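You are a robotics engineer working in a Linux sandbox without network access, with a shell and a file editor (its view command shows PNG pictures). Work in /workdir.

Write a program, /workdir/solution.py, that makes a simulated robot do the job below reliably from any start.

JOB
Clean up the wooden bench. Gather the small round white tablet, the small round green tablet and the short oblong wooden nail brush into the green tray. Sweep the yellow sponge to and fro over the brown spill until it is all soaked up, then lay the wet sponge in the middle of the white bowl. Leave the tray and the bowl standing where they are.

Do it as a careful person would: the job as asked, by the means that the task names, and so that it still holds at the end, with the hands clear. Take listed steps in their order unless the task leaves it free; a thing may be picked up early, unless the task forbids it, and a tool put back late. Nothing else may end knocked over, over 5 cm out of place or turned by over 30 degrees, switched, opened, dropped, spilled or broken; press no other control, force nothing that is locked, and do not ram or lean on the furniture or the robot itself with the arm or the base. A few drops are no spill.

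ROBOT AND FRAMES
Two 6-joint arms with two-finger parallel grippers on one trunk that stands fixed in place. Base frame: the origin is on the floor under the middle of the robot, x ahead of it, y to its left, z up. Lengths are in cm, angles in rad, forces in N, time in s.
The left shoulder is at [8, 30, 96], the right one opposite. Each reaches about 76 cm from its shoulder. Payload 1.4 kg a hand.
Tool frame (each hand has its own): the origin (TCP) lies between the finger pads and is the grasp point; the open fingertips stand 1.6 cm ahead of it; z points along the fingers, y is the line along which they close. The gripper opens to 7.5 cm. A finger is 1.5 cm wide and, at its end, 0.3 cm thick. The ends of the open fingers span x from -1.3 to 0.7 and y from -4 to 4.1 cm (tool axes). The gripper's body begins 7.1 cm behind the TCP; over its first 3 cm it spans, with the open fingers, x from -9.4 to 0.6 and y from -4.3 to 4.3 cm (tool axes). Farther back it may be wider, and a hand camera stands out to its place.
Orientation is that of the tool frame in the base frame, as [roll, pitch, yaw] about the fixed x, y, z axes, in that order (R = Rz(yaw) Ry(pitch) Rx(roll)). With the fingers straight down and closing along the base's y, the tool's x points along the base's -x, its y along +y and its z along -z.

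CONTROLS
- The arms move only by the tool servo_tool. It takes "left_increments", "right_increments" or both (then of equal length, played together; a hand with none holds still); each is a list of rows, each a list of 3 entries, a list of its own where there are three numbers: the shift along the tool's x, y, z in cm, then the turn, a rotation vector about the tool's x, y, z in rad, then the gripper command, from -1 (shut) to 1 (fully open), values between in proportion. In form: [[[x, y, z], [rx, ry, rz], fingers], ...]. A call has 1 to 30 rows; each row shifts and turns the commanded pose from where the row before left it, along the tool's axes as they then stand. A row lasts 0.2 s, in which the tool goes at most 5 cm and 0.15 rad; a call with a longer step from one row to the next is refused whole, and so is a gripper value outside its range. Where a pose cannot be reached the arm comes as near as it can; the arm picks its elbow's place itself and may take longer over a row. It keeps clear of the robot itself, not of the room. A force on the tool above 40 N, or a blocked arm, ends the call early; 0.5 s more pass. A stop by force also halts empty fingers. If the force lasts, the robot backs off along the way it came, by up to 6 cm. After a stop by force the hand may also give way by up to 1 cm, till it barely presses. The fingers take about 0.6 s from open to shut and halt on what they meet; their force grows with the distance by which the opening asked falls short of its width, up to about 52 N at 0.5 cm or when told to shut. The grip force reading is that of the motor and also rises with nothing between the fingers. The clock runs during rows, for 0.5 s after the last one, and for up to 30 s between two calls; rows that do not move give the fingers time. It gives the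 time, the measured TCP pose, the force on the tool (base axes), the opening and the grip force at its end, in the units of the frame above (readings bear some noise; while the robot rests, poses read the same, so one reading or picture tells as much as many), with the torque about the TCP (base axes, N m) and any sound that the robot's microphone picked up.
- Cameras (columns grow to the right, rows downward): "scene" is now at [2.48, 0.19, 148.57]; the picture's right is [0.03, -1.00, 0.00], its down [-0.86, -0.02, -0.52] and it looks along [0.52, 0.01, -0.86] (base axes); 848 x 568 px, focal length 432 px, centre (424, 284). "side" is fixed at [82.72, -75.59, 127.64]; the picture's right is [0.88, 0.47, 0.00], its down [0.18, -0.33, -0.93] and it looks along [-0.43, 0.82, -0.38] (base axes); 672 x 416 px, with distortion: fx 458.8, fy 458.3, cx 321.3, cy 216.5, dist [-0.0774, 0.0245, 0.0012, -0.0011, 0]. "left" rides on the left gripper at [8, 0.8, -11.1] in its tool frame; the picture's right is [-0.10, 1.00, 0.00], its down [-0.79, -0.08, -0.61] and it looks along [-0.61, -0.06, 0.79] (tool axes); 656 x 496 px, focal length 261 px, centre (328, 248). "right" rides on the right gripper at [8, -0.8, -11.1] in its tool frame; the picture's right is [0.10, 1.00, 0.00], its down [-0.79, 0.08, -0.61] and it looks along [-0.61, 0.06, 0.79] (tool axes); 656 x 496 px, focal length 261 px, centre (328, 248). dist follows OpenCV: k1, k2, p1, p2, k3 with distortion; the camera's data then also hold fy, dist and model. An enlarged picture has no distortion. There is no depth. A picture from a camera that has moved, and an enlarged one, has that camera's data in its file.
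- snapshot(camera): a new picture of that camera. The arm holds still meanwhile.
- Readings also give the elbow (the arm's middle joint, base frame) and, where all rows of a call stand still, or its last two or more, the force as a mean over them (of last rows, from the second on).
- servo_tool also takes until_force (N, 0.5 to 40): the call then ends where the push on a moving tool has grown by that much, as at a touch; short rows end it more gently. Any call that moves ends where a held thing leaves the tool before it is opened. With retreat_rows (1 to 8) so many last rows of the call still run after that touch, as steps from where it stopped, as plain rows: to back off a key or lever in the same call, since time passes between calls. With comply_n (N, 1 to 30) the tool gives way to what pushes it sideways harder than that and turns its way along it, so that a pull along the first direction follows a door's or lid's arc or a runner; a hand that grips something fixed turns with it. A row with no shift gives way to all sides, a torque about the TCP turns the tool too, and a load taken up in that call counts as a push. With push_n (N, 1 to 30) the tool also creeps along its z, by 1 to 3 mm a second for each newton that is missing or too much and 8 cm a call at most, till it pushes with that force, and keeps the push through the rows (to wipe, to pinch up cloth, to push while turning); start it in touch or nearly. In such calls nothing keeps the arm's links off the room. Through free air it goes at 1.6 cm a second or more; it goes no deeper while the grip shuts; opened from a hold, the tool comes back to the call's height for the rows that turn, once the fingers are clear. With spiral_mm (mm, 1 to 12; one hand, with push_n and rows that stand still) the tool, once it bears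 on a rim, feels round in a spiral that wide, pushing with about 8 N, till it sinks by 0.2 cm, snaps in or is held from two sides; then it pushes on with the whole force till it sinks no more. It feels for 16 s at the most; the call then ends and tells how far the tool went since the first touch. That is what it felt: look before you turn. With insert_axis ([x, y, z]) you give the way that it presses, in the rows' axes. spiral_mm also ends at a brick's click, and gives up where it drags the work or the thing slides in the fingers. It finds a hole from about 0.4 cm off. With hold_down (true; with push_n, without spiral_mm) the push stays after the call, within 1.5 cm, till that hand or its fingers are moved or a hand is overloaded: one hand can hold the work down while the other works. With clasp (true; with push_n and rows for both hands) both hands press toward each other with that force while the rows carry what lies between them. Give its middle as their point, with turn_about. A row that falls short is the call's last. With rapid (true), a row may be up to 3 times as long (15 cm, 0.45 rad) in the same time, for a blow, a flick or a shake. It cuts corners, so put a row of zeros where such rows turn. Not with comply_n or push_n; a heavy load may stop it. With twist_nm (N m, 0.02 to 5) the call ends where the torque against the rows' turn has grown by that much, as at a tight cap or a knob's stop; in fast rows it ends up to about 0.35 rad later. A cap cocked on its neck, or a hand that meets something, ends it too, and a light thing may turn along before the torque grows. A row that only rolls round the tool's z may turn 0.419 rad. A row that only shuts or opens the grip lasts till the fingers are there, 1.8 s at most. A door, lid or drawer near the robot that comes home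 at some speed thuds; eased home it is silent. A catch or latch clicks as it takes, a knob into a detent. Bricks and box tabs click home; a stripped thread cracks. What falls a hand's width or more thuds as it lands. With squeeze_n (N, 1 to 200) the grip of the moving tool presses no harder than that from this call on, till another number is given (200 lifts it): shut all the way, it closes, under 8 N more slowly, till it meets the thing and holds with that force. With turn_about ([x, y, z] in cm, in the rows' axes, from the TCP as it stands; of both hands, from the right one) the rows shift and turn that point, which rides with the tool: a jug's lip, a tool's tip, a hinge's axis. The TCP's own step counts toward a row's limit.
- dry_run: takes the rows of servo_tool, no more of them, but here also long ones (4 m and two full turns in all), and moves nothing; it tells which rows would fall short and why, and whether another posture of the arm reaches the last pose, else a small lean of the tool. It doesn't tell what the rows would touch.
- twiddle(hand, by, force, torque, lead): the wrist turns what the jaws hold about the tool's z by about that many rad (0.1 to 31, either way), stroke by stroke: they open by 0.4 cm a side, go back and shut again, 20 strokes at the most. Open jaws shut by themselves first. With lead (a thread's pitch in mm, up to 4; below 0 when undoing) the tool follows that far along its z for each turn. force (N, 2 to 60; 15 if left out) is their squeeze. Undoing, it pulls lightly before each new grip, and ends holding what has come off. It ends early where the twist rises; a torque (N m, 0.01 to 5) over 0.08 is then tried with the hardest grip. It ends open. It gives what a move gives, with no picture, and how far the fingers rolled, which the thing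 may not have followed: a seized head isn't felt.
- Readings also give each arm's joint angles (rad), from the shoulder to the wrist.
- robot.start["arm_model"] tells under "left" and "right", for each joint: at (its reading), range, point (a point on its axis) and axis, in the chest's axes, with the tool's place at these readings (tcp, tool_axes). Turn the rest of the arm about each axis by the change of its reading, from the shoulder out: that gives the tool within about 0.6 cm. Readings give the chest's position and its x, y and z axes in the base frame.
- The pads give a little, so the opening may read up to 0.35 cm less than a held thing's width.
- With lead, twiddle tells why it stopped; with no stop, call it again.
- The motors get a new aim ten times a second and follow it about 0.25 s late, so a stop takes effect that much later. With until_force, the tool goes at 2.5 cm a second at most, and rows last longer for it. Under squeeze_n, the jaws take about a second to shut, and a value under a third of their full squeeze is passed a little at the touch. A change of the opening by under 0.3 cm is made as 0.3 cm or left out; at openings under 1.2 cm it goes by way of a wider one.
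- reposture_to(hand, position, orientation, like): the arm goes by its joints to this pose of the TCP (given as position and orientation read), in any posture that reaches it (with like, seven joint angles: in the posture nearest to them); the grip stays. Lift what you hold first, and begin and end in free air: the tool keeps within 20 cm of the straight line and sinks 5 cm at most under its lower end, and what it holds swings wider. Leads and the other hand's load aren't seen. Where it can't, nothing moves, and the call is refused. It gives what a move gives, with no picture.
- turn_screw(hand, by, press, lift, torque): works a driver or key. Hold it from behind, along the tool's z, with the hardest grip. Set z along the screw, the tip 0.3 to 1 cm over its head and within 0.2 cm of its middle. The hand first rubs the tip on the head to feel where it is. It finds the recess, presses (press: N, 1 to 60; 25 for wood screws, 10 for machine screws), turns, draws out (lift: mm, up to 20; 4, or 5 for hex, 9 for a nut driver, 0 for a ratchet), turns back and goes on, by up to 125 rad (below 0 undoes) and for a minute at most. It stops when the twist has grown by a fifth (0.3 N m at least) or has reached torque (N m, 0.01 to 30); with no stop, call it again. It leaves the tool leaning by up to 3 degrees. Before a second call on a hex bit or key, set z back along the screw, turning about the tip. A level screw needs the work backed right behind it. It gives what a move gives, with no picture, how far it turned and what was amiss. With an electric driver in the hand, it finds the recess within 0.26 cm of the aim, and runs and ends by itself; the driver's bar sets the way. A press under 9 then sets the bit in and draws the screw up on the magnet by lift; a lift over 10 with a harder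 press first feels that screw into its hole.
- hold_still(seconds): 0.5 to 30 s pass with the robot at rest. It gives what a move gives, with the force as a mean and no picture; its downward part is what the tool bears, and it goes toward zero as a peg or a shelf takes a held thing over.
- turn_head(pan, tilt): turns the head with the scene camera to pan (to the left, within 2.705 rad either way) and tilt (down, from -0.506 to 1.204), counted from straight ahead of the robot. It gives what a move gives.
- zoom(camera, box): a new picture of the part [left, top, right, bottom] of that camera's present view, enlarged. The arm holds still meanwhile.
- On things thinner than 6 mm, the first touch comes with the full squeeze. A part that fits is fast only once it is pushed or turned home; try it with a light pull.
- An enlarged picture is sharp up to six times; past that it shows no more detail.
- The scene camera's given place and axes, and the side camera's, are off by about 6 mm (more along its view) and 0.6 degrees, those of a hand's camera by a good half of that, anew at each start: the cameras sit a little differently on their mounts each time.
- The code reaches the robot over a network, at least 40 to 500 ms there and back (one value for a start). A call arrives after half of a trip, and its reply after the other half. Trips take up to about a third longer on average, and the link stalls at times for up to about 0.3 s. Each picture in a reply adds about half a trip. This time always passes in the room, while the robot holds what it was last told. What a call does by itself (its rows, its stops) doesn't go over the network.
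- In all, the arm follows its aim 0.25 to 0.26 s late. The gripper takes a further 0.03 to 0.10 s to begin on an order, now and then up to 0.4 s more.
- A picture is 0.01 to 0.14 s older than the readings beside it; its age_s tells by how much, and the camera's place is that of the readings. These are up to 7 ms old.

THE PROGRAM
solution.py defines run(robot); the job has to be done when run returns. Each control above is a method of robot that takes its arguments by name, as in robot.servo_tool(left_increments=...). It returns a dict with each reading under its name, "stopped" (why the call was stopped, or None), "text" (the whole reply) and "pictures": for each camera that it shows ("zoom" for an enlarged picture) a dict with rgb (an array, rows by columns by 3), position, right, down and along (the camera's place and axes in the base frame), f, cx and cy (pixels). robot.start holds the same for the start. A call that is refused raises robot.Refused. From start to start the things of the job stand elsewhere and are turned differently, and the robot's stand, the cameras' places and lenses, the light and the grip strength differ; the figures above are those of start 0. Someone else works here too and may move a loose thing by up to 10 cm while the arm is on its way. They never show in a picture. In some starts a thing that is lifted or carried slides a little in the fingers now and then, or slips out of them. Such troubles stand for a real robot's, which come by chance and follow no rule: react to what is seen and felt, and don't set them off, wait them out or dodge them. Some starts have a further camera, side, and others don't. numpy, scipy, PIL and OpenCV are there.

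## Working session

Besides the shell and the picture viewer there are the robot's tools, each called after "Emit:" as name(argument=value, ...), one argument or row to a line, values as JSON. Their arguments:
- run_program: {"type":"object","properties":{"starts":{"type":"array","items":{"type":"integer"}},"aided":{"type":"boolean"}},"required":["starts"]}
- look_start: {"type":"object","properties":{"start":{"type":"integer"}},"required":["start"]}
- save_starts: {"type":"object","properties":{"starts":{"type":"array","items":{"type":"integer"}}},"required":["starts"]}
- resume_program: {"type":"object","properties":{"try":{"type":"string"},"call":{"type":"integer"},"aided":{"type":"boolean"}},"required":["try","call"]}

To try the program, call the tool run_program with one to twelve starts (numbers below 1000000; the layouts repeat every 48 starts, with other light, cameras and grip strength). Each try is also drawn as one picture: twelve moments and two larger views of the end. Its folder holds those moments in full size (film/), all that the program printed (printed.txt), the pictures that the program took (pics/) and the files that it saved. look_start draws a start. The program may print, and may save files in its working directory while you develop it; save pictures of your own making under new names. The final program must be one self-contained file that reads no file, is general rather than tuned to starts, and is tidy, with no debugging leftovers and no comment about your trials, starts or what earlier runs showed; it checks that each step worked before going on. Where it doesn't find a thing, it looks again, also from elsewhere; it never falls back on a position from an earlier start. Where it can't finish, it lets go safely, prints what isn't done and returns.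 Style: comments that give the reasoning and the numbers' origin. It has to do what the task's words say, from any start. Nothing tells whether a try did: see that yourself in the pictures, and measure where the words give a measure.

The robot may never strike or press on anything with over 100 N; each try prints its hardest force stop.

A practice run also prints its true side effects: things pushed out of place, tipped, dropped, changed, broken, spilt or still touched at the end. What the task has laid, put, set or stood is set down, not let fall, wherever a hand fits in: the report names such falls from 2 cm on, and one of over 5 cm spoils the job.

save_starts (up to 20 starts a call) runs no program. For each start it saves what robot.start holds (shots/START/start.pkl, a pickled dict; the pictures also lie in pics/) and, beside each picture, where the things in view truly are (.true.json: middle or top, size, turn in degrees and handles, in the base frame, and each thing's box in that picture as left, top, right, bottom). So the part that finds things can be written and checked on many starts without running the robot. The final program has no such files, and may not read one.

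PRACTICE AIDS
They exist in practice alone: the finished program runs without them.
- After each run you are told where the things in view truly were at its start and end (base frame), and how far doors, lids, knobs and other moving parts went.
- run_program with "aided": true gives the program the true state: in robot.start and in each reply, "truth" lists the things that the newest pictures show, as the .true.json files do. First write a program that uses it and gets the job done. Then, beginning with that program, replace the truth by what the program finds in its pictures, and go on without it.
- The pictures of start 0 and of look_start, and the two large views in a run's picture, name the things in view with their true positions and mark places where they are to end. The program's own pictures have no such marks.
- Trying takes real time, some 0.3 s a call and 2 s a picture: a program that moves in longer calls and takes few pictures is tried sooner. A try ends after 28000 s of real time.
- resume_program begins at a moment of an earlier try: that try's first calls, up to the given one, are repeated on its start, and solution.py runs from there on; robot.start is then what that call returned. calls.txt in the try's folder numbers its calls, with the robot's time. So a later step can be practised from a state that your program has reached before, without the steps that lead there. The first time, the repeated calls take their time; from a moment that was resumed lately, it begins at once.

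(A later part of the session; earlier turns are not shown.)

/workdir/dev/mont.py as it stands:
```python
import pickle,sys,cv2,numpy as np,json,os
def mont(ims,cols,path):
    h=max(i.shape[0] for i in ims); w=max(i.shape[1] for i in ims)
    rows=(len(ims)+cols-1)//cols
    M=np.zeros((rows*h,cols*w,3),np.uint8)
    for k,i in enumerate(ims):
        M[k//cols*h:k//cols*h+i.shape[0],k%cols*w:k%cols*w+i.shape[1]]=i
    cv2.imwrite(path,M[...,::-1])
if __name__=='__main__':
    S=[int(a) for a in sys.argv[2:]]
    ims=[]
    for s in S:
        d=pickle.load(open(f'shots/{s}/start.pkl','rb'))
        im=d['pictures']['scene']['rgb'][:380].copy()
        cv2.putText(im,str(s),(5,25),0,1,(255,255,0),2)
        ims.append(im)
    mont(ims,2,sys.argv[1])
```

```bash
cd /workdir && cut -c1-190 runs/006_start7/log.txt
```

```text
    rise 95.00 -> None at [29.38 24.84 95.47] lag [-0.15  0.12 -0.33] ang [-0. -1.  0.] w 7.50 t 2
    travel [18. 52. 97.] axes[60. -0.  0.] 95.00 -> None at [17.95 51.75 96.89] lag [-0.05 -0.25 -0.11] ang [60.  0.  0.] w 7.50 t 5
    rise 95.00 -> None at [ 30.32 -29.67  95.42] lag [-0.27  0.07 -0.38] ang [ 1. -1.  0.] w 7.50 t 6
    travel [ 18. -52.  97.] axes[-60.  -0.   0.] 95.00 -> None at [ 18.   -51.85  96.77] lag [-0.    0.15 -0.23] ang [-60.  -0.  -0.] w 7.50 t 9
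survey -> None 
   tray[45.02 38.23 86.  ] yaw 126 m 0.87
   bowl[ 50.07 -36.03  86.  ] yaw 0 m 0.68
   white[36.87 -3.71 86.  ] yaw -0 m 0.91
   green[37.79  6.45 86.  ] yaw 0 m 0.90
   nail [51.74 -0.65 86.  ] yaw 168 m 0.78
   spong[ 51.67 -20.58  86.  ] yaw 12 m 0.86
   spill (1553, array([ 44. , -14.6,  86. ]), array([51.8, -4.8, 86. ]))
gather white tablet
pick left white[36.87 -3.71 86.  ] yaw -0 m 0.91 plan[36.87 -3.71 86.8 ] [-50.    2.5   0. ] cost 0.01 crowd 0.00
    set_grip 5.40 -> None at [17.95 51.75 96.89] lag [-0.05 -0.25 -0.11] ang [60.  0.  0.] w 7.50 t 9
    travel [36.87 -3.71 95.  ] axes[-50.   2.   0.] 95.00 -> None at [36.81 -3.64 95.21] lag [-0.07  0.07  0.21] ang [-50.   8.  -0.] w 5.41 t 16
  find white tablet hand -> white[37.2  -1.26 86.91] yaw 3 m 0.89
    settle [37.2  -1.26 90.31] axes[-50.   2.   0.] -> None at [37.18 -1.21 89.95] lag [-0.22 -0.23 -0.12] ang [-50.   2.  -0.] w 5.41 t 19
  find white tablet hand -> white[37.43 -1.78 86.49] yaw 2 m 0.88
    settle [37.43 -1.78 89.89] axes[-50.   2.   0.] -> None at [37.54 -1.8  90.21] lag [-0.   -0.13  0.32] ang [-50.   3.  -0.] w 5.41 t 20
straddle left white[37.43 -1.78 86.49] yaw -0 m 0.88 axes[-50.   2.   0.]
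    touch_down 87.29 axes[-50.   2.   0.] -> True at [37.56 -1.7  86.98] lag [ 0.02 -0.03  0.45] ang [-50.   3.  -0.] w 5.39 t 24
  find white tablet hand -> white[37.55 -2.06 86.33] yaw -1 m 0.88
    set_grip 0 -> None at [37.58 -1.62 86.98] lag [0.04 0.04 0.45] ang [-50.   3.   0.] w 3.07 t 27
carry plan[41.46 43.06 87.26] [15.    5.   -0.09] cost 0.03 crowd 0.00
    rise 95.30 -> None at [37.42 -1.57 95.17] lag [-0.13  0.1  -0.93] ang [-50.   7.   0.] w 3.07 t 29
    travel [41.46 43.06 95.8 ] axes[15.  5. -0.] 94.50 -> None at [41.57 42.99 95.52] lag [ 0.12 -0.07 -0.28] ang [15.  4.  0.] w 3.07 t 33
  find tray head -> tray[45.02 38.22 86.  ] yaw 126 m 0.79
set_down [41.46 43.06 87.26] axes[15.  5. -0.]
    settle [41.46 43.06 95.52] axes[15.  5. -0.] -> None at [41.39 42.89 95.22] lag [-0.01 -0.21 -0.3 ] ang [15.  4.  0.] w 3.07 t 34
    settle [41.46 43.06 89.46] axes[15.  5. -0.] -> None at [41.6  43.09 90.05] lag [ 0.14 -0.08  0.6 ] ang [15.  6.  0.] w 3.07 t 36
    touch_down 87.96 axes[15.  5. -0.] -> True at [41.59 43.12 86.9 ] lag [ 0.13 -0.05  0.72] ang [15.  6.  0.] w 3.07 t 41
    set_grip 4.30 -> None at [41.65 42.96 86.94] lag [ 0.18 -0.21  0.76] ang [15.  6. -0.] w 4.27 t 43
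    rise 95.00 -> None at [41.43 42.82 95.16] lag [-0.03 -0.35 -0.64] ang [15.  4. -0.] w 4.29 t 44
    rise 95.00 -> None at [41.43 42.82 95.16] lag [-0.03 -0.35 -0.64] ang [15.  4. -0.] w 4.29 t 44
    travel [18. 52. 97.] axes[60. -0.  0.] 95.00 -> None at [18.06 52.2  96.78] lag [ 0.06  0.2  -0.22] ang [60.  0.  0.] w 4.29 t 47
survey -> None 
   tray[44.91 38.56 86.  ] yaw 126 m 0.87
   bowl[ 50.07 -36.03  86.  ] yaw 0 m 0.68
   white[41.6 42.8 86.4] yaw -0 m 0.92
   green[37.79  6.46 86.  ] yaw 0 m 0.90
   nail [51.8  -0.65 86.  ] yaw 168 m 0.77
   spong[ 51.67 -20.58  86.  ] yaw 12 m 0.86
   spill (1553, array([ 44. , -14.6,  86. ]), array([51.8, -4.8, 86. ]))
gather green tablet
pick left green[37.79  6.46 86.  ] yaw 0 m 0.90 plan[37.79  6.46 86.8 ] [-35.   0.   0.] cost 0.00 crowd 0.00
    set_grip 5.40 -> None at [18.06 52.2  96.78] lag [ 0.06  0.2  -0.22] ang [60.  0.  0.] w 4.29 t 47
    travel [37.79  6.46 95.  ] axes[-35.  -0.   0.] 95.00 -> None at [37.65  6.44 95.36] lag [-0.14 -0.02  0.36] ang [-35.   0.  -0.] w 5.38 t 53
  find green tablet hand -> green[38.07  8.5  86.6 ] yaw 1 m 0.89
    settle [38.07  8.5  90.  ] axes[-35.  -0.   0.] -> None at [37.98  8.54 89.76] lag [-0.33 -0.16 -0.53] ang [-35.  -1.  -0.] w 5.38 t 56
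  find green tablet hand -> green[38.21  8.27 86.32] yaw -3 m 0.89
    settle [38.21  8.27 89.72] axes[-35.  -0.   0.] -> None at [38.09  8.42 89.73] lag [-0.29  0.07  0.01] ang [-35.  -1.  -0.] w 5.38 t 57
straddle left green[38.21  8.27 86.32] yaw 0 m 0.89 axes[-35.  -0.   0.]
    touch_down 87.12 axes[-35.  -0.   0.] -> True at [38.21  8.31 86.92] lag [-0.16 -0.04  0.2 ] ang [-35.  -0.  -0.] w 5.38 t 61
  find green tablet hand -> green[38.33  8.04 86.16] yaw 8 m 0.89
    set_grip 0 -> None at [38.26  8.29 86.89] lag [-0.11 -0.06  0.17] ang [-35.   0.  -0.] w 2.99 t 64
carry plan[48.46 33.72 87.33] [30.    5.   -0.02] cost 0.07 crowd 0.00
    rise 95.30 -> None at [38.33  8.36 95.54] lag [-0.05  0.   -0.56] ang [-35.  -1.  -0.] w 2.99 t 66
    travel [48.46 33.72 95.8 ] axes[30.  5. -0.] 94.50 -> None at [48.41 33.73 96.12] lag [-0.05  0.01  0.32] ang [30.  5. -0.] w 2.99 t 69
  find tray head -> tray[44.85 38.66 86.  ] yaw 126 m 0.61
set_down [48.46 33.72 87.33] axes[30.  5. -0.]
    settle [48.46 33.72 96.12] axes[30.  5. -0.] -> None at [48.46 33.63 96.43] lag [-0.02 -0.09  0.31] ang [29.  5. -0.] w 2.98 t 70
    settle [48.46 33.72 89.53] axes[30.  5. -0.] -> None at [48.54 33.62 89.35] lag [ 0.07 -0.15 -0.18] ang [30.  4.  0.] w 2.98 t 72
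    touch_down 88.03 axes[30.  5. -0.] -> True at [48.55 33.62 87.29] lag [ 0.08 -0.15  0.12] ang [30.  5. -0.] w 2.98 t 76
    set_grip 4.30 -> None at [48.47 33.57 87.21] lag [ 0.   -0.19  0.04] ang [30.  5. -0.] w 4.29 t 78
    rise 95.00 -> None at [48.29 33.68 95.62] lag [-0.17 -0.09 -0.18] ang [30.  5. -0.] w 4.29 t 79
    rise 95.00 -> None at [48.29 33.68 95.62] lag [-0.17 -0.09 -0.18] ang [30.  5. -0.] w 4.29 t 79
    travel [18. 52. 97.] axes[60. -0.  0.] 95.00 -> None at [18.09 52.11 97.03] lag [0.09 0.11 0.03] ang [60. -0.  0.] w 4.29 t 82
survey -> None 
   tray[44.91 38.56 86.  ] yaw 126 m 0.87
   bowl[ 50.07 -36.03  86.  ] yaw 0 m 0.68
   white[41.6 42.8 86.4] yaw -0 m 0.92
   green[48.49 33.04 86.4 ] yaw 0 m 0.91
   nail [51.79 -0.64 86.  ] yaw 168 m 0.76
   spong[ 51.68 -20.57  86.  ] yaw 12 m 0.86
   spill (1553, array([ 44. , -14.6,  86. ]), array([51.8, -4.8, 86. ]))
gather nail brush
pick left nail [51.79 -0.64 86.  ] yaw 168 m 0.76 plan[51.79 -0.64 87.9 ] [347.84  25.     0.  ] cost 0.72 crowd 0.00
    set_grip 6.00 -> None at [18.09 52.11 97.03] lag [0.09 0.11 0.03] ang [60. -0.  0.] w 4.29 t 82
    travel [51.79 -0.64 95.  ] axes[-12.  25.   0.] 95.00 -> None at [51.62 -0.52 95.3 ] lag [-0.17  0.11  0.29] ang [-12.  28.  -2.] w 5.98 t 90
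  find nail brush hand -> nail [52.17  1.74 86.04] yaw 169 m 0.80
    settle [52.17  1.74 91.64] axes[-11.  25.  -0.] -> None at [52.19  1.75 91.24] lag [-0.08 -0.18 -0.4 ] ang [-11.  25.   0.] w 5.98 t 92
  find nail brush hand -> nail [52.49  1.3  85.49] yaw 167 m 0.75
    settle [52.49  1.3  91.09] axes[-13.  25.  -0.] -> None at [52.43  1.27 90.77] lag [-0.03 -0.03 -0.38] ang [-13.  25.   0.] w 5.98 t 96
    settle [52.49  1.3  87.39] axes[-13.  25.  -0.] -> None at [52.5   1.25 87.63] lag [-0.14 -0.03 -0.4 ] ang [-13.  25.  -0.] w 5.98 t 102
    set_grip 0 -> None at [52.62  1.23 88.29] lag [-0.02 -0.04  0.26] ang [-13.  25.  -0.] w 3.58 t 105
carry plan[44.91 38.56 88.32] [30.   25.   -0.02] cost 0.40 crowd 0.00
    rise 96.40 -> None at [52.55  1.28 97.  ] lag [-0.09  0.01 -0.75] ang [-12.  29.  -2.] w 3.58 t 108
    travel [44.91 38.56 96.9 ] axes[30. 25. -0.] 94.50 -> None at [44.91 38.36 96.42] lag [ 0.   -0.2  -0.48] ang [30. 24.  1.] w 3.50 t 111
  find tray head -> tray[44.89 38.57 86.  ] yaw 126 m 0.75
set_down [44.91 38.56 88.32] axes[30. 25. -0.]
    settle [44.91 38.56 96.42] axes[30. 25. -0.] -> None at [44.79 38.42 96.03] lag [-0.12 -0.23 -0.39] ang [30. 24.  1.] w 3.50 t 112
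    settle [44.91 38.56 90.52] axes[30. 25. -0.] -> None at [44.91 38.58 90.81] lag [-0.06 -0.09  0.3 ] ang [30. 25.  0.] w 3.50 t 114
    touch_down 89.02 axes[30. 25. -0.] -> True at [45.19 38.65 88.66] lag [ 0.22 -0.03  0.42] ang [30. 26.  0.] w 3.50 t 117
    set_grip 4.90 -> None at [45.08 38.6  88.54] lag [ 0.11 -0.07  0.3 ] ang [30. 26. -0.] w 4.91 t 119
    rise 95.00 -> None at [44.85 38.6  95.09] lag [-0.12 -0.08 -0.71] ang [30. 24.  0.] w 4.91 t 120
    rise 95.00 -> None at [44.85 38.6  95.09] lag [-0.12 -0.08 -0.71] ang [30. 24.  0.] w 4.91 t 120
    travel [18. 52. 97.] axes[60. -0.  0.] 95.00 -> None at [18.14 52.17 96.75] lag [ 0.14  0.17 -0.25] ang [60.  0.  0.] w 4.91 t 123
survey -> None 
   tray[44.91 38.56 86.  ] yaw 126 m 0.87
   bowl[ 50.08 -36.03  86.  ] yaw 0 m 0.68
   white[41.6  42.79 86.4 ] yaw -0 m 0.92
   green[48.45 33.04 86.4 ] yaw 0 m 0.91
   nail [44.78 37.62 86.4 ] yaw 33 m 0.91
   spong[ 51.68 -20.57  86.  ] yaw 12 m 0.86
   spill (1553, array([ 44. , -14.6,  86. ]), array([51.8, -4.8, 86. ]))
wipe_and_stow
pick right spong[ 51.68 -20.57  86.  ] yaw 12 m 0.86 plan[ 51.68 -20.57  87.8 ] [11.64 12.5   0.  ] cost 0.17 crowd 0.00
    set_grip 7.50 -> None at [ 18.   -51.85  96.77] lag [-0.    0.15 -0.23] ang [-60.  -0.  -0.] w 7.50 t 123
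    travel [ 51.68 -20.57  95.  ] axes[12. 12.  0.] 95.00 -> None at [ 51.5  -20.68  95.25] lag [-0.18 -0.11  0.26] ang [12. 13.  0.] w 7.50 t 129
  find sponge hand -> spong[ 51.71 -19.94  87.02] yaw 10 m 0.85
    settle [ 51.71 -19.94  92.62] axes[10. 12.  0.] -> None at [ 51.63 -19.86  92.46] lag [-0.04 -0.13 -0.14] ang [10. 12.  0.] w 7.50 t 134
  find sponge hand -> spong[ 51.66 -19.9   86.93] yaw 9 m 0.84
    settle [ 51.66 -19.9   92.53] axes[ 9. 12. -0.] -> None at [ 51.63 -19.87  92.45] lag [-0.06 -0.04 -0.08] ang [10. 12.  0.] w 7.50 t 135
    settle [ 51.66 -19.9   88.73] axes[ 9. 12. -0.] -> None at [ 51.76 -19.92  88.74] lag [-0.06  0.05 -0.21] ang [10. 12.  0.] w 7.50 t 139
    set_grip 0 -> None at [ 51.73 -19.91  88.89] lag [-0.09  0.06 -0.06] ang [ 9. 12.  0.] w 3.47 t 145
wipe array(1553, 3) 0.80
    rise 90.74 -> None at [ 51.7  -20.06  91.54] lag [-0.12 -0.09  0.  ] ang [ 9. 12.  0.] w 3.33 t 146
    settle [ 48.9  -15.17  90.8 ] axes[13. 12.  0.] -> None at [ 48.92 -15.35  90.16] lag [-0.05 -0.23 -0.64] ang [13. 11.  0.] w 3.33 t 147
    touch_down 88.80 axes[13. 12.  0.] -> True at [ 49.01 -15.15  88.67] lag [ 0.04 -0.03  0.37] ang [13. 12.  0.] w 3.34 t 151
    rise 90.80 -> None at [ 48.71 -14.92  91.07] lag [-0.2   0.25 -0.53] ang [13. 12.  1.] w 3.17 t 175
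carry plan[ 50.08 -36.03  89.07] [-15.    10.     0.32] cost 0.12 crowd 0.00
    rise 96.30 -> None at [ 48.77 -14.86  97.23] lag [-0.14  0.3   0.13] ang [13. 12.  1.] w 3.17 t 176
    travel [ 50.08 -36.03  96.8 ] axes[-15.  10.   0.] 94.50 -> None at [ 50.09 -35.81  96.44] lag [ 0.02  0.23 -0.35] ang [-15.  10.   0.] w 3.17 t 178
leftovers -> [] 
  find bowl hand -> bowl[ 50.45 -35.56  86.01] yaw -0 m 0.77
set_down [ 50.32 -35.57  90.1 ] axes[-15.  10.   0.]
    settle [ 50.32 -35.57  96.44] axes[-15.  10.   0.] -> None at [ 50.26 -35.73  96.4 ] lag [-0.06 -0.05 -0.04] ang [-15.  10.   0.] w 3.17 t 180
    settle [ 50.32 -35.57  92.3 ] axes[-15.  10.   0.] -> None at [ 50.23 -35.72  91.68] lag [-0.12 -0.18 -0.62] ang [-15.   9.   0.] w 3.17 t 181
    touch_down 90.80 axes[-15.  10.   0.] -> True at [ 50.12 -35.61  89.27] lag [-0.23 -0.07  0.12] ang [-15.  10.   0.] w 3.18 t 186
    set_grip 7.30 -> None at [ 50.14 -35.61  89.34] lag [-0.21 -0.07  0.19] ang [-15.  10.   0.] w 7.33 t 188
    rise 95.00 -> None at [ 50.25 -35.65  95.87] lag [-0.1  -0.11  0.07] ang [-15.  10.   0.] w 7.33 t 190
    rise 95.00 -> None at [ 50.25 -35.65  95.87] lag [-0.1  -0.11  0.07] ang [-15.  10.   0.] w 7.33 t 190
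    travel [ 18. -52.  97.] axes[-60.  -0.   0.] 95.00 -> None at [ 18.09 -52.16  96.71] lag [ 0.09 -0.16 -0.29] ang [-60.  -0.  -0.] w 7.33 t 193
survey -> None 
   tray[44.91 38.56 86.  ] yaw 126 m 0.87
   bowl[ 49.95 -35.93  86.  ] yaw 0 m 0.56
   white[41.6  42.79 86.4 ] yaw -0 m 0.92
   green[48.46 33.04 86.4 ] yaw 0 m 0.91
   nail [44.78 37.62 86.4 ] yaw 33 m 0.91
   spong[ 50.38 -36.27  87.1 ] yaw 165 m 0.84
   spill (1553, array([ 44. , -14.6,  86. ]), array([51.8, -4.8, 86. ]))
leftovers -> [] 
```

View /workdir/runs/006_start7/film.png

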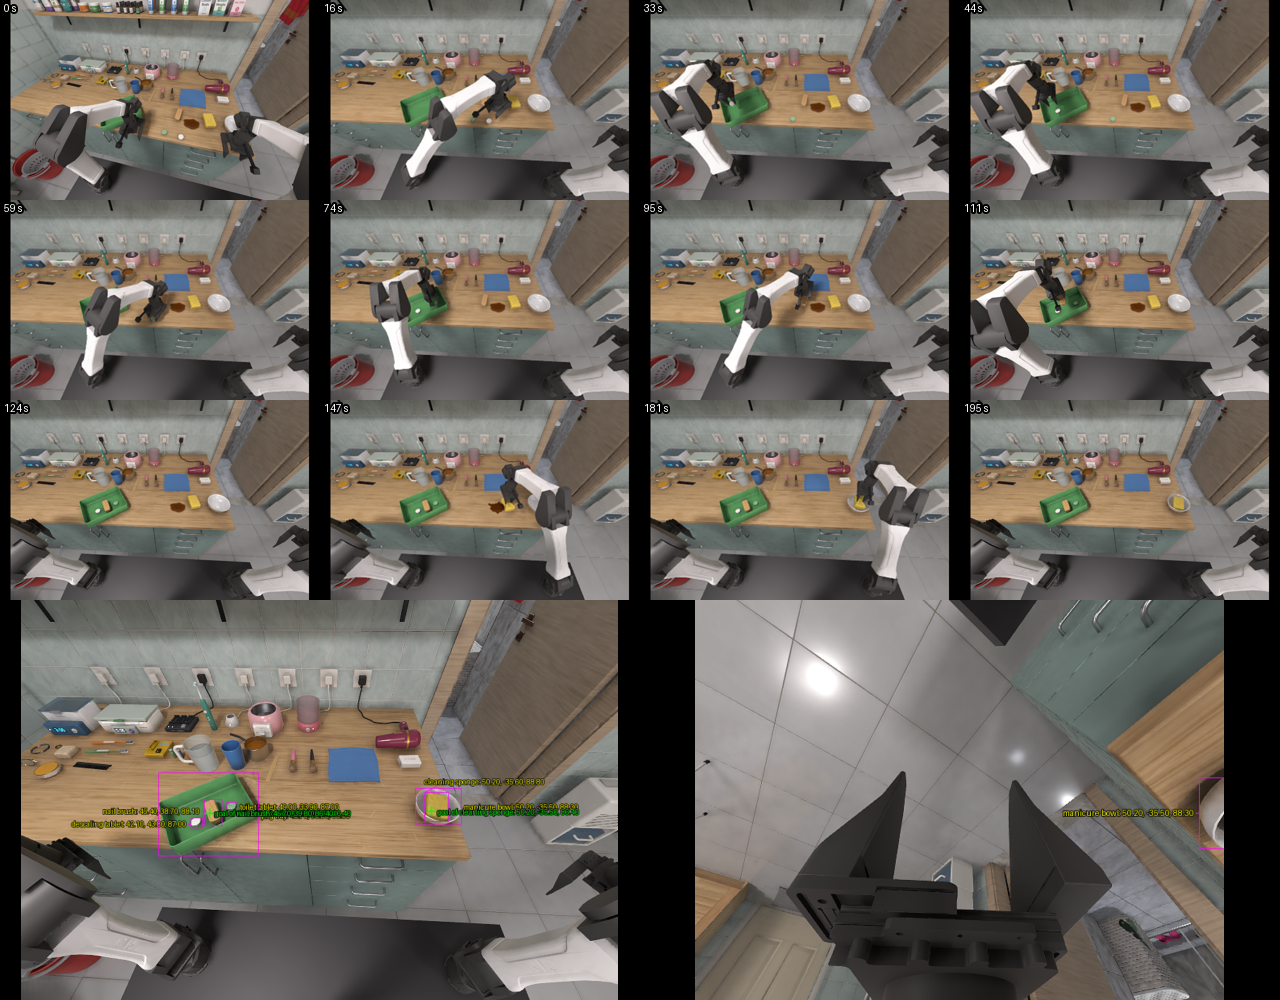

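```bash
cd /workdir && cat > dev/wiped.py <<'EOF'
import sys,glob,cv2,numpy as np; sys.path.insert(0,'dev')
from mont import mont
ims=[]
for r in sys.argv[1:]:
    z=sorted(glob.glob(r+'/pics/*zoom.png')); s=sorted(glob.glob(r+'/pics/*scene.png'))
    a=cv2.resize(cv2.imread(z[-1])[...,::-1],(318,213),interpolation=cv2.INTER_AREA) if z else np.zeros((213,318,3),np.uint8)
    b=cv2.imread(s[-1])[175:388,140:730,::-1]
    im=np.hstack([b,a]).copy(); cv2.putText(im,r.split('/')[-1],(4,16),0,.55,(255,255,0),2); ims.append(im)
mont(ims,2,'dev/a.png')
EOF
python dev/wiped.py runs/006_start0 runs/006_start7
```

```text
(no output)
```

View /workdir/dev/a.png

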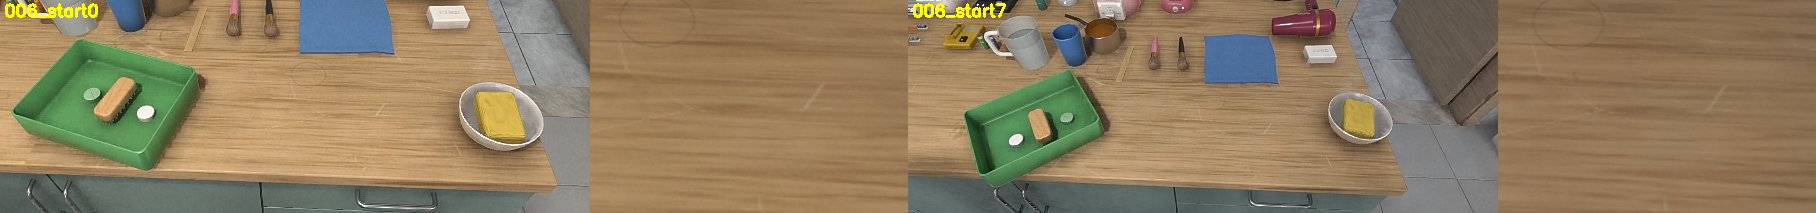

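Emit:
run_program(
  starts=[2,3,4,5,6,8,9,13],
)

```text
start 2: the program ran to its end; ended at 449 s after 270 calls; force stops 0; side effects: none; picture: runs/007_start2/film.png
truly, at the start (base frame, cm): descaling tablet middle [41.2, -7.8, 86.6], turned 69.0 degrees; peg tray top [52.7, 32.8, 86.4], turned 99.0 degrees; toilet tablet middle [60.1, -4.6, 86.6], turned -101.0 degrees; nail brush middle [51.6, -1.1, 87.7], turned 113.0 degrees; cleaning sponge middle [57.0, -25.0, 87.7]; manicure bowl top [54.7, -39.4, 86.4], turned 160.0 degrees; manicure bowl middle [54.7, -39.4, 88.3], turned 160.0 degrees; peg tray middle [52.7, 32.8, 89.0], turned 99.0 degrees; right bench top drawer middle [58.8, -23.0, 73.6], slid to 0.0 (shut 0.0, open 34.3); right bench second drawer middle [58.7, -23.0, 59.3], slid to 0.0 (shut 0.0, open 34.3); curd soap bar middle [79.5, -37.0, 87.3], turned -86.0 degrees; face cloth middle [78.3, -14.2, 86.3], its own corners [[67.6, -4.5, 86.5], [68.4, -24.2, 86.3], [88.3, -23.5, 86.3], [87.5, -3.8, 86.4]], 100% lying open; bench cupboard right door middle [41.9, 22.1, 45.8], turned to 0.0 degrees (shut 0.0, open 100.0)
truly, at the end (base frame, cm): descaling tablet middle [53.4, 27.6, 87.0], turned 112.0 degrees; peg tray top [52.8, 32.8, 86.4], turned 99.0 degrees; toilet tablet middle [52.0, 39.0, 87.0], turned -40.0 degrees; nail brush middle [54.4, 33.5, 88.1], turned -178.0 degrees; cleaning sponge middle [53.7, -39.7, 89.3]; manicure bowl top [54.4, -39.3, 86.4], turned 161.0 degrees; peg tray middle [52.8, 32.8, 89.0], turned 99.0 degrees; manicure bowl middle [54.4, -39.3, 88.3], turned 161.0 degrees
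truly, parts that move: right bench top drawer slides from 0 (shut) to 343 (open) mm: 0 at the start, 0 to 0 on the way, 0 at the end; right bench second drawer slides from 0 (shut) to 343 (open) mm: 0 at the start, 0 to 0 on the way, 0 at the end; bench cupboard right door turns from 0 (shut) to 100 (open) degrees: 0 at the start, 0 to 0 on the way, 0 at the end; wax warmer dial turns from 0 (shut) to 180 (open) degrees: 0 at the start, 0 to 0 on the way, 0 at the end; brush washer button button slides from 0 (shut) to 3 (open) mm: -0 at the start, -0 to -0 on the way, -0 at the end
Starting over, as the green tablet is not where it was.
Starting over, as the green tablet is not where it was.
Starting over, as the green tablet is not where it was.
Starting over, as the green tablet is not where it was.
Starting over, as the green tablet is not where it was.
Starting over, as the sponge is not where it was.
Not done: the sponge is not in the middle of the bowl.

start 3: the program ran to its end; ended at 213 s after 119 calls; force stops 0; side effects: none; picture: runs/007_start3/film.png
truly, at the start (base frame, cm): descaling tablet middle [42.2, -2.8, 86.6], turned 3.0 degrees; peg tray top [45.3, 34.5, 86.4], turned 166.0 degrees; toilet tablet middle [46.0, 16.6, 86.6], turned -137.0 degrees; nail brush middle [55.1, 8.9, 87.7], turned -143.0 degrees; cleaning sponge middle [52.0, -20.0, 87.7]; manicure bowl top [47.4, -35.5, 86.4], turned 108.0 degrees; peg tray middle [45.3, 34.5, 89.0], turned 166.0 degrees; manicure bowl middle [47.4, -35.5, 88.3], turned 108.0 degrees; wax spatula middle [70.0, 23.5, 86.1], turned -94.0 degrees; rinsing beaker middle [71.0, 38.0, 91.0], turned -90.0 degrees; blush brush middle [73.9, 15.6, 87.4], turned -85.0 degrees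; wax pot middle [79.2, 34.4, 89.8], turned -110.0 degrees; measuring jug middle [69.6, 52.3, 92.0], turned -80.0 degrees; right bench top drawer middle [53.8, -18.0, 73.6], slid to 0.0 (shut 0.0, open 34.3); powder brush middle [74.0, 7.4, 87.4], turned -85.0 degrees; battery middle [75.0, 56.9, 88.5], turned -90.0 degrees
truly, at the end (base frame, cm): descaling tablet middle [40.2, 37.0, 87.0], turned 57.0 degrees; peg tray top [45.3, 34.5, 86.4], turned 166.0 degrees; toilet tablet middle [51.6, 34.2, 87.0], turned -48.0 degrees; nail brush middle [45.6, 34.2, 88.1], turned 74.0 degrees; cleaning sponge middle [47.5, -35.9, 88.9]; manicure bowl top [47.4, -35.5, 86.4], turned 108.0 degrees; peg tray middle [45.3, 34.5, 89.0], turned 166.0 degrees; manicure bowl middle [47.4, -35.5, 88.3], turned 108.0 degrees
truly, parts that move: right bench top drawer slides from 0 (shut) to 343 (open) mm: 0 at the start, 0 to 0 on the way, 0 at the end; right bench second drawer slides from 0 (shut) to 343 (open) mm: 0 at the start, 0 to 0 on the way, 0 at the end; bench cupboard right door turns from 0 (shut) to 100 (open) degrees: 0 at the start, 0 to 0 on the way, 0 at the end; brush washer button button slides from 0 (shut) to 3 (open) mm: -0 at the start, -0 to -0 on the way, -0 at the end

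start 4: the program ran to its end; ended at 222 s after 129 calls; force stops 0; side effects: none; picture: runs/007_start4/film.png
truly, at the start (base frame, cm): descaling tablet middle [43.3, 1.5, 86.6], turned -67.0 degrees; toilet tablet middle [56.6, 14.3, 86.6], turned -58.0 degrees; nail brush middle [45.0, 20.0, 87.7], turned 95.0 degrees; cleaning sponge middle [57.0, -15.0, 87.7]; manicure bowl middle [54.2, -32.0, 88.3], turned -99.0 degrees; peg tray middle [49.5, 44.0, 89.0], turned 75.0 degrees; right bench top drawer middle [58.8, -13.0, 73.6], slid to 0.0 (shut 0.0, open 34.3); right bench second drawer middle [58.7, -13.0, 59.3], slid to 0.0 (shut 0.0, open 34.3); curd soap bar middle [79.5, -27.0, 87.3], turned -86.0 degrees; bench cupboard right door middle [41.9, 32.1, 45.8], turned to 0.0 degrees (shut 0.0, open 100.0); wax spatula middle [75.0, 28.5, 86.1], turned -94.0 degrees
truly, at the end (base frame, cm): descaling tablet middle [48.3, 37.8, 87.0], turned -14.0 degrees; peg tray top [49.5, 44.0, 86.4], turned 75.0 degrees; toilet tablet middle [51.7, 49.4, 87.0], turned -5.0 degrees; nail brush middle [48.2, 43.9, 88.1], turned 166.0 degrees; cleaning sponge middle [54.3, -32.3, 88.8]; manicure bowl top [54.2, -32.0, 86.4], turned -99.0 degrees; peg tray middle [49.5, 44.0, 89.0], turned 75.0 degrees; manicure bowl middle [54.2, -32.0, 88.3], turned -99.0 degrees
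truly, parts that move: right bench top drawer slides from 0 (shut) to 343 (open) mm: 0 at the start, 0 to 0 on the way, 0 at the end; right bench second drawer slides from 0 (shut) to 343 (open) mm: 0 at the start, 0 to 0 on the way, 0 at the end; bench cupboard right door turns from 0 (shut) to 100 (open) degrees: 0 at the start, 0 to 0 on the way, 0 at the end; brush washer button button slides from 0 (shut) to 3 (open) mm: -0 at the start, -0 to -0 on the way, -0 at the end; wax warmer dial turns from 0 (shut) to 180 (open) degrees: 0 at the start, 0 to 0 on the way, 0 at the end
Starting over, as the left arm stopped short (stopped in row 5 (left hand): the held thing left the tool; the commanded pose is now the measured one).

start 5: the program ran to its end; ended at 215 s after 124 calls; force stops 0; side effects: none; picture: runs/007_start5/film.png
truly, at the start (base frame, cm): descaling tablet middle [43.8, -11.8, 86.6], turned -27.0 degrees; peg tray top [50.9, 28.7, 86.4], turned -128.0 degrees; toilet tablet middle [61.9, 2.4, 86.6], turned -134.0 degrees; nail brush middle [48.6, 4.1, 87.7], turned -8.0 degrees; cleaning sponge middle [57.0, -20.0, 87.7]; manicure bowl top [61.6, -35.4, 86.4], turned 91.0 degrees; peg tray middle [50.9, 28.7, 89.0], turned -128.0 degrees; manicure bowl middle [61.6, -35.4, 88.3], turned 91.0 degrees; wax spatula middle [75.0, 23.5, 86.1], turned -94.0 degrees; right bench top drawer middle [58.8, -18.0, 73.6], slid to 0.0 (shut 0.0, open 34.3); rinsing beaker middle [76.0, 38.0, 91.0], turned -90.0 degrees; blush brush middle [78.9, 15.6, 87.4], turned -85.0 degrees; measuring jug middle [74.6, 52.3, 92.0], turned -80.0 degrees; wax pot middle [84.2, 34.4, 89.8], turned -110.0 degrees; powder brush middle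 [79.0, 7.4, 87.4], turned -85.0 degrees; right bench second drawer middle [58.7, -18.0, 59.3], slid to 0.0 (shut 0.0, open 34.3)
truly, at the end (base frame, cm): descaling tablet middle [54.5, 32.6, 87.0], turned 23.0 degrees; peg tray top [51.0, 28.7, 86.4], turned -128.0 degrees; toilet tablet middle [47.5, 23.3, 87.0], turned -123.0 degrees; nail brush middle [50.9, 28.3, 88.1], turned -26.0 degrees; cleaning sponge middle [61.8, -35.5, 88.8]; manicure bowl top [61.6, -35.4, 86.4], turned 91.0 degrees; peg tray middle [51.0, 28.7, 89.0], turned -128.0 degrees
truly, parts that move: right bench top drawer slides from 0 (shut) to 343 (open) mm: 0 at the start, 0 to 0 on the way, 0 at the end; right bench second drawer slides from 0 (shut) to 343 (open) mm: 0 at the start, 0 to 0 on the way, 0 at the end; wax warmer dial turns from 0 (shut) to 180 (open) degrees: 0 at the start, 0 to 0 on the way, 0 at the end; brush washer button button slides from 0 (shut) to 3 (open) mm: -0 at the start, -0 to -0 on the way, -0 at the end; bench cupboard right door turns from 0 (shut) to 100 (open) degrees: 0 at the start, 0 to 0 on the way, 0 at the end; hair dryer slide switch slides from 0 (shut) to 24 (open) mm: 0 at the start, 0 to 0 on the way, 0 at the end

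start 6: the program ran to its end; ended at 193 s after 116 calls; force stops 0; side effects: none; picture: runs/007_start6/film.png
truly, at the start (base frame, cm): descaling tablet middle [41.9, -5.0, 86.6], turned 117.0 degrees; peg tray top [51.0, 22.2, 86.4], turned 165.0 degrees; toilet tablet middle [61.9, -1.9, 86.6], turned 147.0 degrees; nail brush middle [47.1, 3.2, 87.7], turned 20.0 degrees; cleaning sponge middle [57.0, -20.0, 87.7]; manicure bowl top [49.4, -35.7, 86.4], turned 156.0 degrees; manicure bowl middle [49.4, -35.7, 88.3], turned 156.0 degrees; peg tray middle [51.0, 22.2, 89.0], turned 165.0 degrees; right bench top drawer middle [58.8, -18.0, 73.6], slid to 0.0 (shut 0.0, open 34.3); right bench second drawer middle [58.7, -18.0, 59.3], slid to 0.0 (shut 0.0, open 34.3); bench cupboard right door middle [41.9, 27.1, 45.8], turned to 0.0 degrees (shut 0.0, open 100.0)
truly, at the end (base frame, cm): descaling tablet middle [45.3, 23.9, 87.0], turned 147.0 degrees; peg tray top [51.0, 22.2, 86.4], turned 165.0 degrees; toilet tablet middle [56.5, 20.7, 87.0], turned 124.0 degrees; nail brush middle [50.7, 22.3, 88.1], turned 58.0 degrees; cleaning sponge middle [49.6, -35.6, 88.7]; manicure bowl top [49.4, -35.7, 86.4], turned 156.0 degrees; manicure bowl middle [49.4, -35.7, 88.3], turned 156.0 degrees
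truly, parts that move: right bench top drawer slides from 0 (shut) to 343 (open) mm: 0 at the start, 0 to 0 on the way, 0 at the end; right bench second drawer slides from 0 (shut) to 343 (open) mm: 0 at the start, 0 to 0 on the way, 0 at the end; bench cupboard right door turns from 0 (shut) to 100 (open) degrees: 0 at the start, 0 to 0 on the way, 0 at the end; wax warmer dial turns from 0 (shut) to 180 (open) degrees: 0 at the start, 0 to 0 on the way, 0 at the end; hair dryer slide switch slides from 0 (shut) to 24 (open) mm: 0 at the start, 0 to 0 on the way, 0 at the end

start 8: the program ran to its end; ended at 208 s after 114 calls; force stops 0; side effects: none; picture: runs/007_start8/film.png
truly, at the start (base frame, cm): descaling tablet middle [42.0, 11.2, 86.6], turned 87.0 degrees; peg tray top [45.7, 32.0, 86.4], turned 136.0 degrees; toilet tablet middle [57.7, 2.0, 86.6], turned -109.0 degrees; nail brush middle [45.0, 2.4, 87.7], turned 100.0 degrees; cleaning sponge middle [52.0, -20.0, 87.7]; manicure bowl top [50.7, -33.7, 86.4], turned 0.0 degrees; peg tray middle [45.7, 32.0, 89.0], turned 136.0 degrees; manicure bowl middle [50.7, -33.7, 88.3], turned 0.0 degrees; wax spatula middle [70.0, 23.5, 86.1], turned -94.0 degrees; rinsing beaker middle [71.0, 38.0, 91.0], turned -90.0 degrees; blush brush middle [73.9, 15.6, 87.4], turned -85.0 degrees; wax pot middle [79.2, 34.4, 89.8], turned -110.0 degrees; measuring jug middle [69.6, 52.3, 92.0], turned -80.0 degrees; right bench top drawer middle [53.8, -18.0, 73.6], slid to 0.0 (shut 0.0, open 34.3); powder brush middle [74.0, 7.4, 87.4], turned -85.0 degrees; wax warmer dial middle [88.5, 31.0, 89.4], turned to 0.0 degrees (shut 0.0, open 180.0)
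truly, at the end (base frame, cm): descaling tablet middle [41.9, 35.7, 87.0], turned 128.0 degrees; peg tray top [45.7, 32.0, 86.4], turned 136.0 degrees; toilet tablet middle [50.7, 27.4, 87.0], turned -78.0 degrees; nail brush middle [45.2, 30.4, 88.1], turned -165.0 degrees; cleaning sponge middle [50.7, -33.7, 88.7]; manicure bowl top [50.7, -33.7, 86.4], turned 0.0 degrees; peg tray middle [45.7, 32.0, 89.0], turned 136.0 degrees; manicure bowl middle [50.7, -33.7, 88.3], turned 0.0 degrees
truly, parts that move: right bench top drawer slides from 0 (shut) to 343 (open) mm: 0 at the start, 0 to 0 on the way, 0 at the end; wax warmer dial turns from 0 (shut) to 180 (open) degrees: 0 at the start, 0 to 0 on the way, 0 at the end; right bench second drawer slides from 0 (shut) to 343 (open) mm: 0 at the start, 0 to 0 on the way, 0 at the end; bench cupboard right door turns from 0 (shut) to 100 (open) degrees: 0 at the start, 0 to 0 on the way, 0 at the end; brush washer button button slides from 0 (shut) to 3 (open) mm: -0 at the start, -0 to -0 on the way, -0 at the end

start 9: the program ran to its end; ended at 207 s after 120 calls; force stops 0; side effects: none; picture: runs/007_start9/film.png
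truly, at the start (base frame, cm): descaling tablet middle [43.7, -6.3, 86.6], turned -30.0 degrees; peg tray top [54.7, 26.6, 86.4], turned 86.0 degrees; toilet tablet middle [65.1, 5.5, 86.6], turned 121.0 degrees; nail brush middle [49.2, 4.8, 87.7], turned -30.0 degrees; cleaning sponge middle [57.0, -20.0, 87.7]; manicure bowl top [45.6, -35.6, 86.4], turned -105.0 degrees; manicure bowl middle [45.6, -35.6, 88.3], turned -105.0 degrees; peg tray middle [54.7, 26.6, 89.0], turned 86.0 degrees; right bench top drawer middle [58.8, -18.0, 73.6], slid to 0.0 (shut 0.0, open 34.3); right bench second drawer middle [58.7, -18.0, 59.3], slid to 0.0 (shut 0.0, open 34.3); bench cupboard right door middle [41.9, 27.1, 45.8], turned to 0.0 degrees (shut 0.0, open 100.0); wax spatula middle [75.0, 23.5, 86.1], turned -94.0 degrees
truly, at the end (base frame, cm): descaling tablet middle [55.1, 33.5, 87.0], turned 16.0 degrees; peg tray top [54.7, 26.6, 86.4], turned 86.0 degrees; toilet tablet middle [54.3, 21.6, 87.0], turned 128.0 degrees; nail brush middle [54.3, 29.2, 88.1], turned -4.0 degrees; cleaning sponge middle [45.5, -35.7, 88.7]; manicure bowl top [45.6, -35.6, 86.4], turned -105.0 degrees; manicure bowl middle [45.6, -35.6, 88.3], turned -105.0 degrees; peg tray middle [54.7, 26.6, 89.0], turned 86.0 degrees
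truly, parts that move: right bench top drawer slides from 0 (shut) to 343 (open) mm: 0 at the start, 0 to 0 on the way, 0 at the end; right bench second drawer slides from 0 (shut) to 343 (open) mm: 0 at the start, 0 to 0 on the way, 0 at the end; bench cupboard right door turns from 0 (shut) to 100 (open) degrees: 0 at the start, 0 to 0 on the way, 0 at the end; wax warmer dial turns from 0 (shut) to 180 (open) degrees: 0 at the start, 0 to 0 on the way, 0 at the end; brush washer button button slides from 0 (shut) to 3 (open) mm: -0 at the start, -0 to -0 on the way, -0 at the end

start 13: the program ran to its end; ended at 442 s after 258 calls; force stops 0; side effects: none; picture: runs/007_start13/film.png
truly, at the start (base frame, cm): descaling tablet middle [49.9, -3.5, 86.6], turned -6.0 degrees; peg tray top [52.7, 25.6, 86.4], turned -91.0 degrees; toilet tablet middle [67.9, 12.0, 86.6], turned 156.0 degrees; nail brush middle [46.7, 3.2, 87.7], turned 14.0 degrees; cleaning sponge middle [57.0, -25.0, 87.7]; manicure bowl top [61.4, -38.3, 86.4], turned 94.0 degrees; peg tray middle [52.7, 25.6, 89.0], turned -91.0 degrees; manicure bowl middle [61.4, -38.3, 88.3], turned 94.0 degrees; right bench top drawer middle [58.8, -23.0, 73.6], slid to 0.0 (shut 0.0, open 34.3); right bench second drawer middle [58.7, -23.0, 59.3], slid to 0.0 (shut 0.0, open 34.3); curd soap bar middle [79.5, -37.0, 87.3], turned -86.0 degrees; face cloth middle [78.3, -14.2, 86.3], its own corners [[67.6, -4.5, 86.5], [68.4, -24.2, 86.3], [88.3, -23.5, 86.3], [87.5, -3.8, 86.4]], 100% lying open; bench cupboard right door middle [41.9, 22.1, 45.8], turned to 0.0 degrees (shut 0.0, open 100.0)
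truly, at the end (base frame, cm): descaling tablet middle [52.0, 31.3, 87.0], turned 35.0 degrees; peg tray top [52.7, 25.6, 86.4], turned -91.0 degrees; toilet tablet middle [67.9, 12.0, 86.6], turned 156.0 degrees; nail brush middle [52.4, 25.2, 88.1], turned 1.0 degrees; cleaning sponge middle [61.6, -38.7, 88.7]; manicure bowl top [61.6, -38.6, 86.4], turned 92.0 degrees; peg tray middle [52.7, 25.6, 89.0], turned -91.0 degrees
truly, parts that move: right bench top drawer slides from 0 (shut) to 343 (open) mm: 0 at the start, 0 to 0 on the way, 0 at the end; right bench second drawer slides from 0 (shut) to 343 (open) mm: 0 at the start, 0 to 0 on the way, 0 at the end; bench cupboard right door turns from 0 (shut) to 100 (open) degrees: 0 at the start, 0 to 0 on the way, 0 at the end; wax warmer dial turns from 0 (shut) to 180 (open) degrees: 0 at the start, 0 to 0 on the way, 0 at the end; brush washer button button slides from 0 (shut) to 3 (open) mm: -0 at the start, -0 to -0 on the way, -0 at the end
Starting over, as the green tablet is not where it was.
Starting over, as the green tablet is not where it was.
Starting over, as the green tablet is not where it was.
Starting over, as the green tablet is not where it was.
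Starting over, as the green tablet is not where it was.
Starting over, as the green tablet is not where it was.
Starting over, as the bowl is not where it was.
Starting over, as the bowl is not where it was.
Starting over, as the bowl is not where it was.
Starting over, as the bowl is not where it was.
Not done: the green tablet is not in the tray.
Not done: the sponge is not in the middle of the bowl.
```

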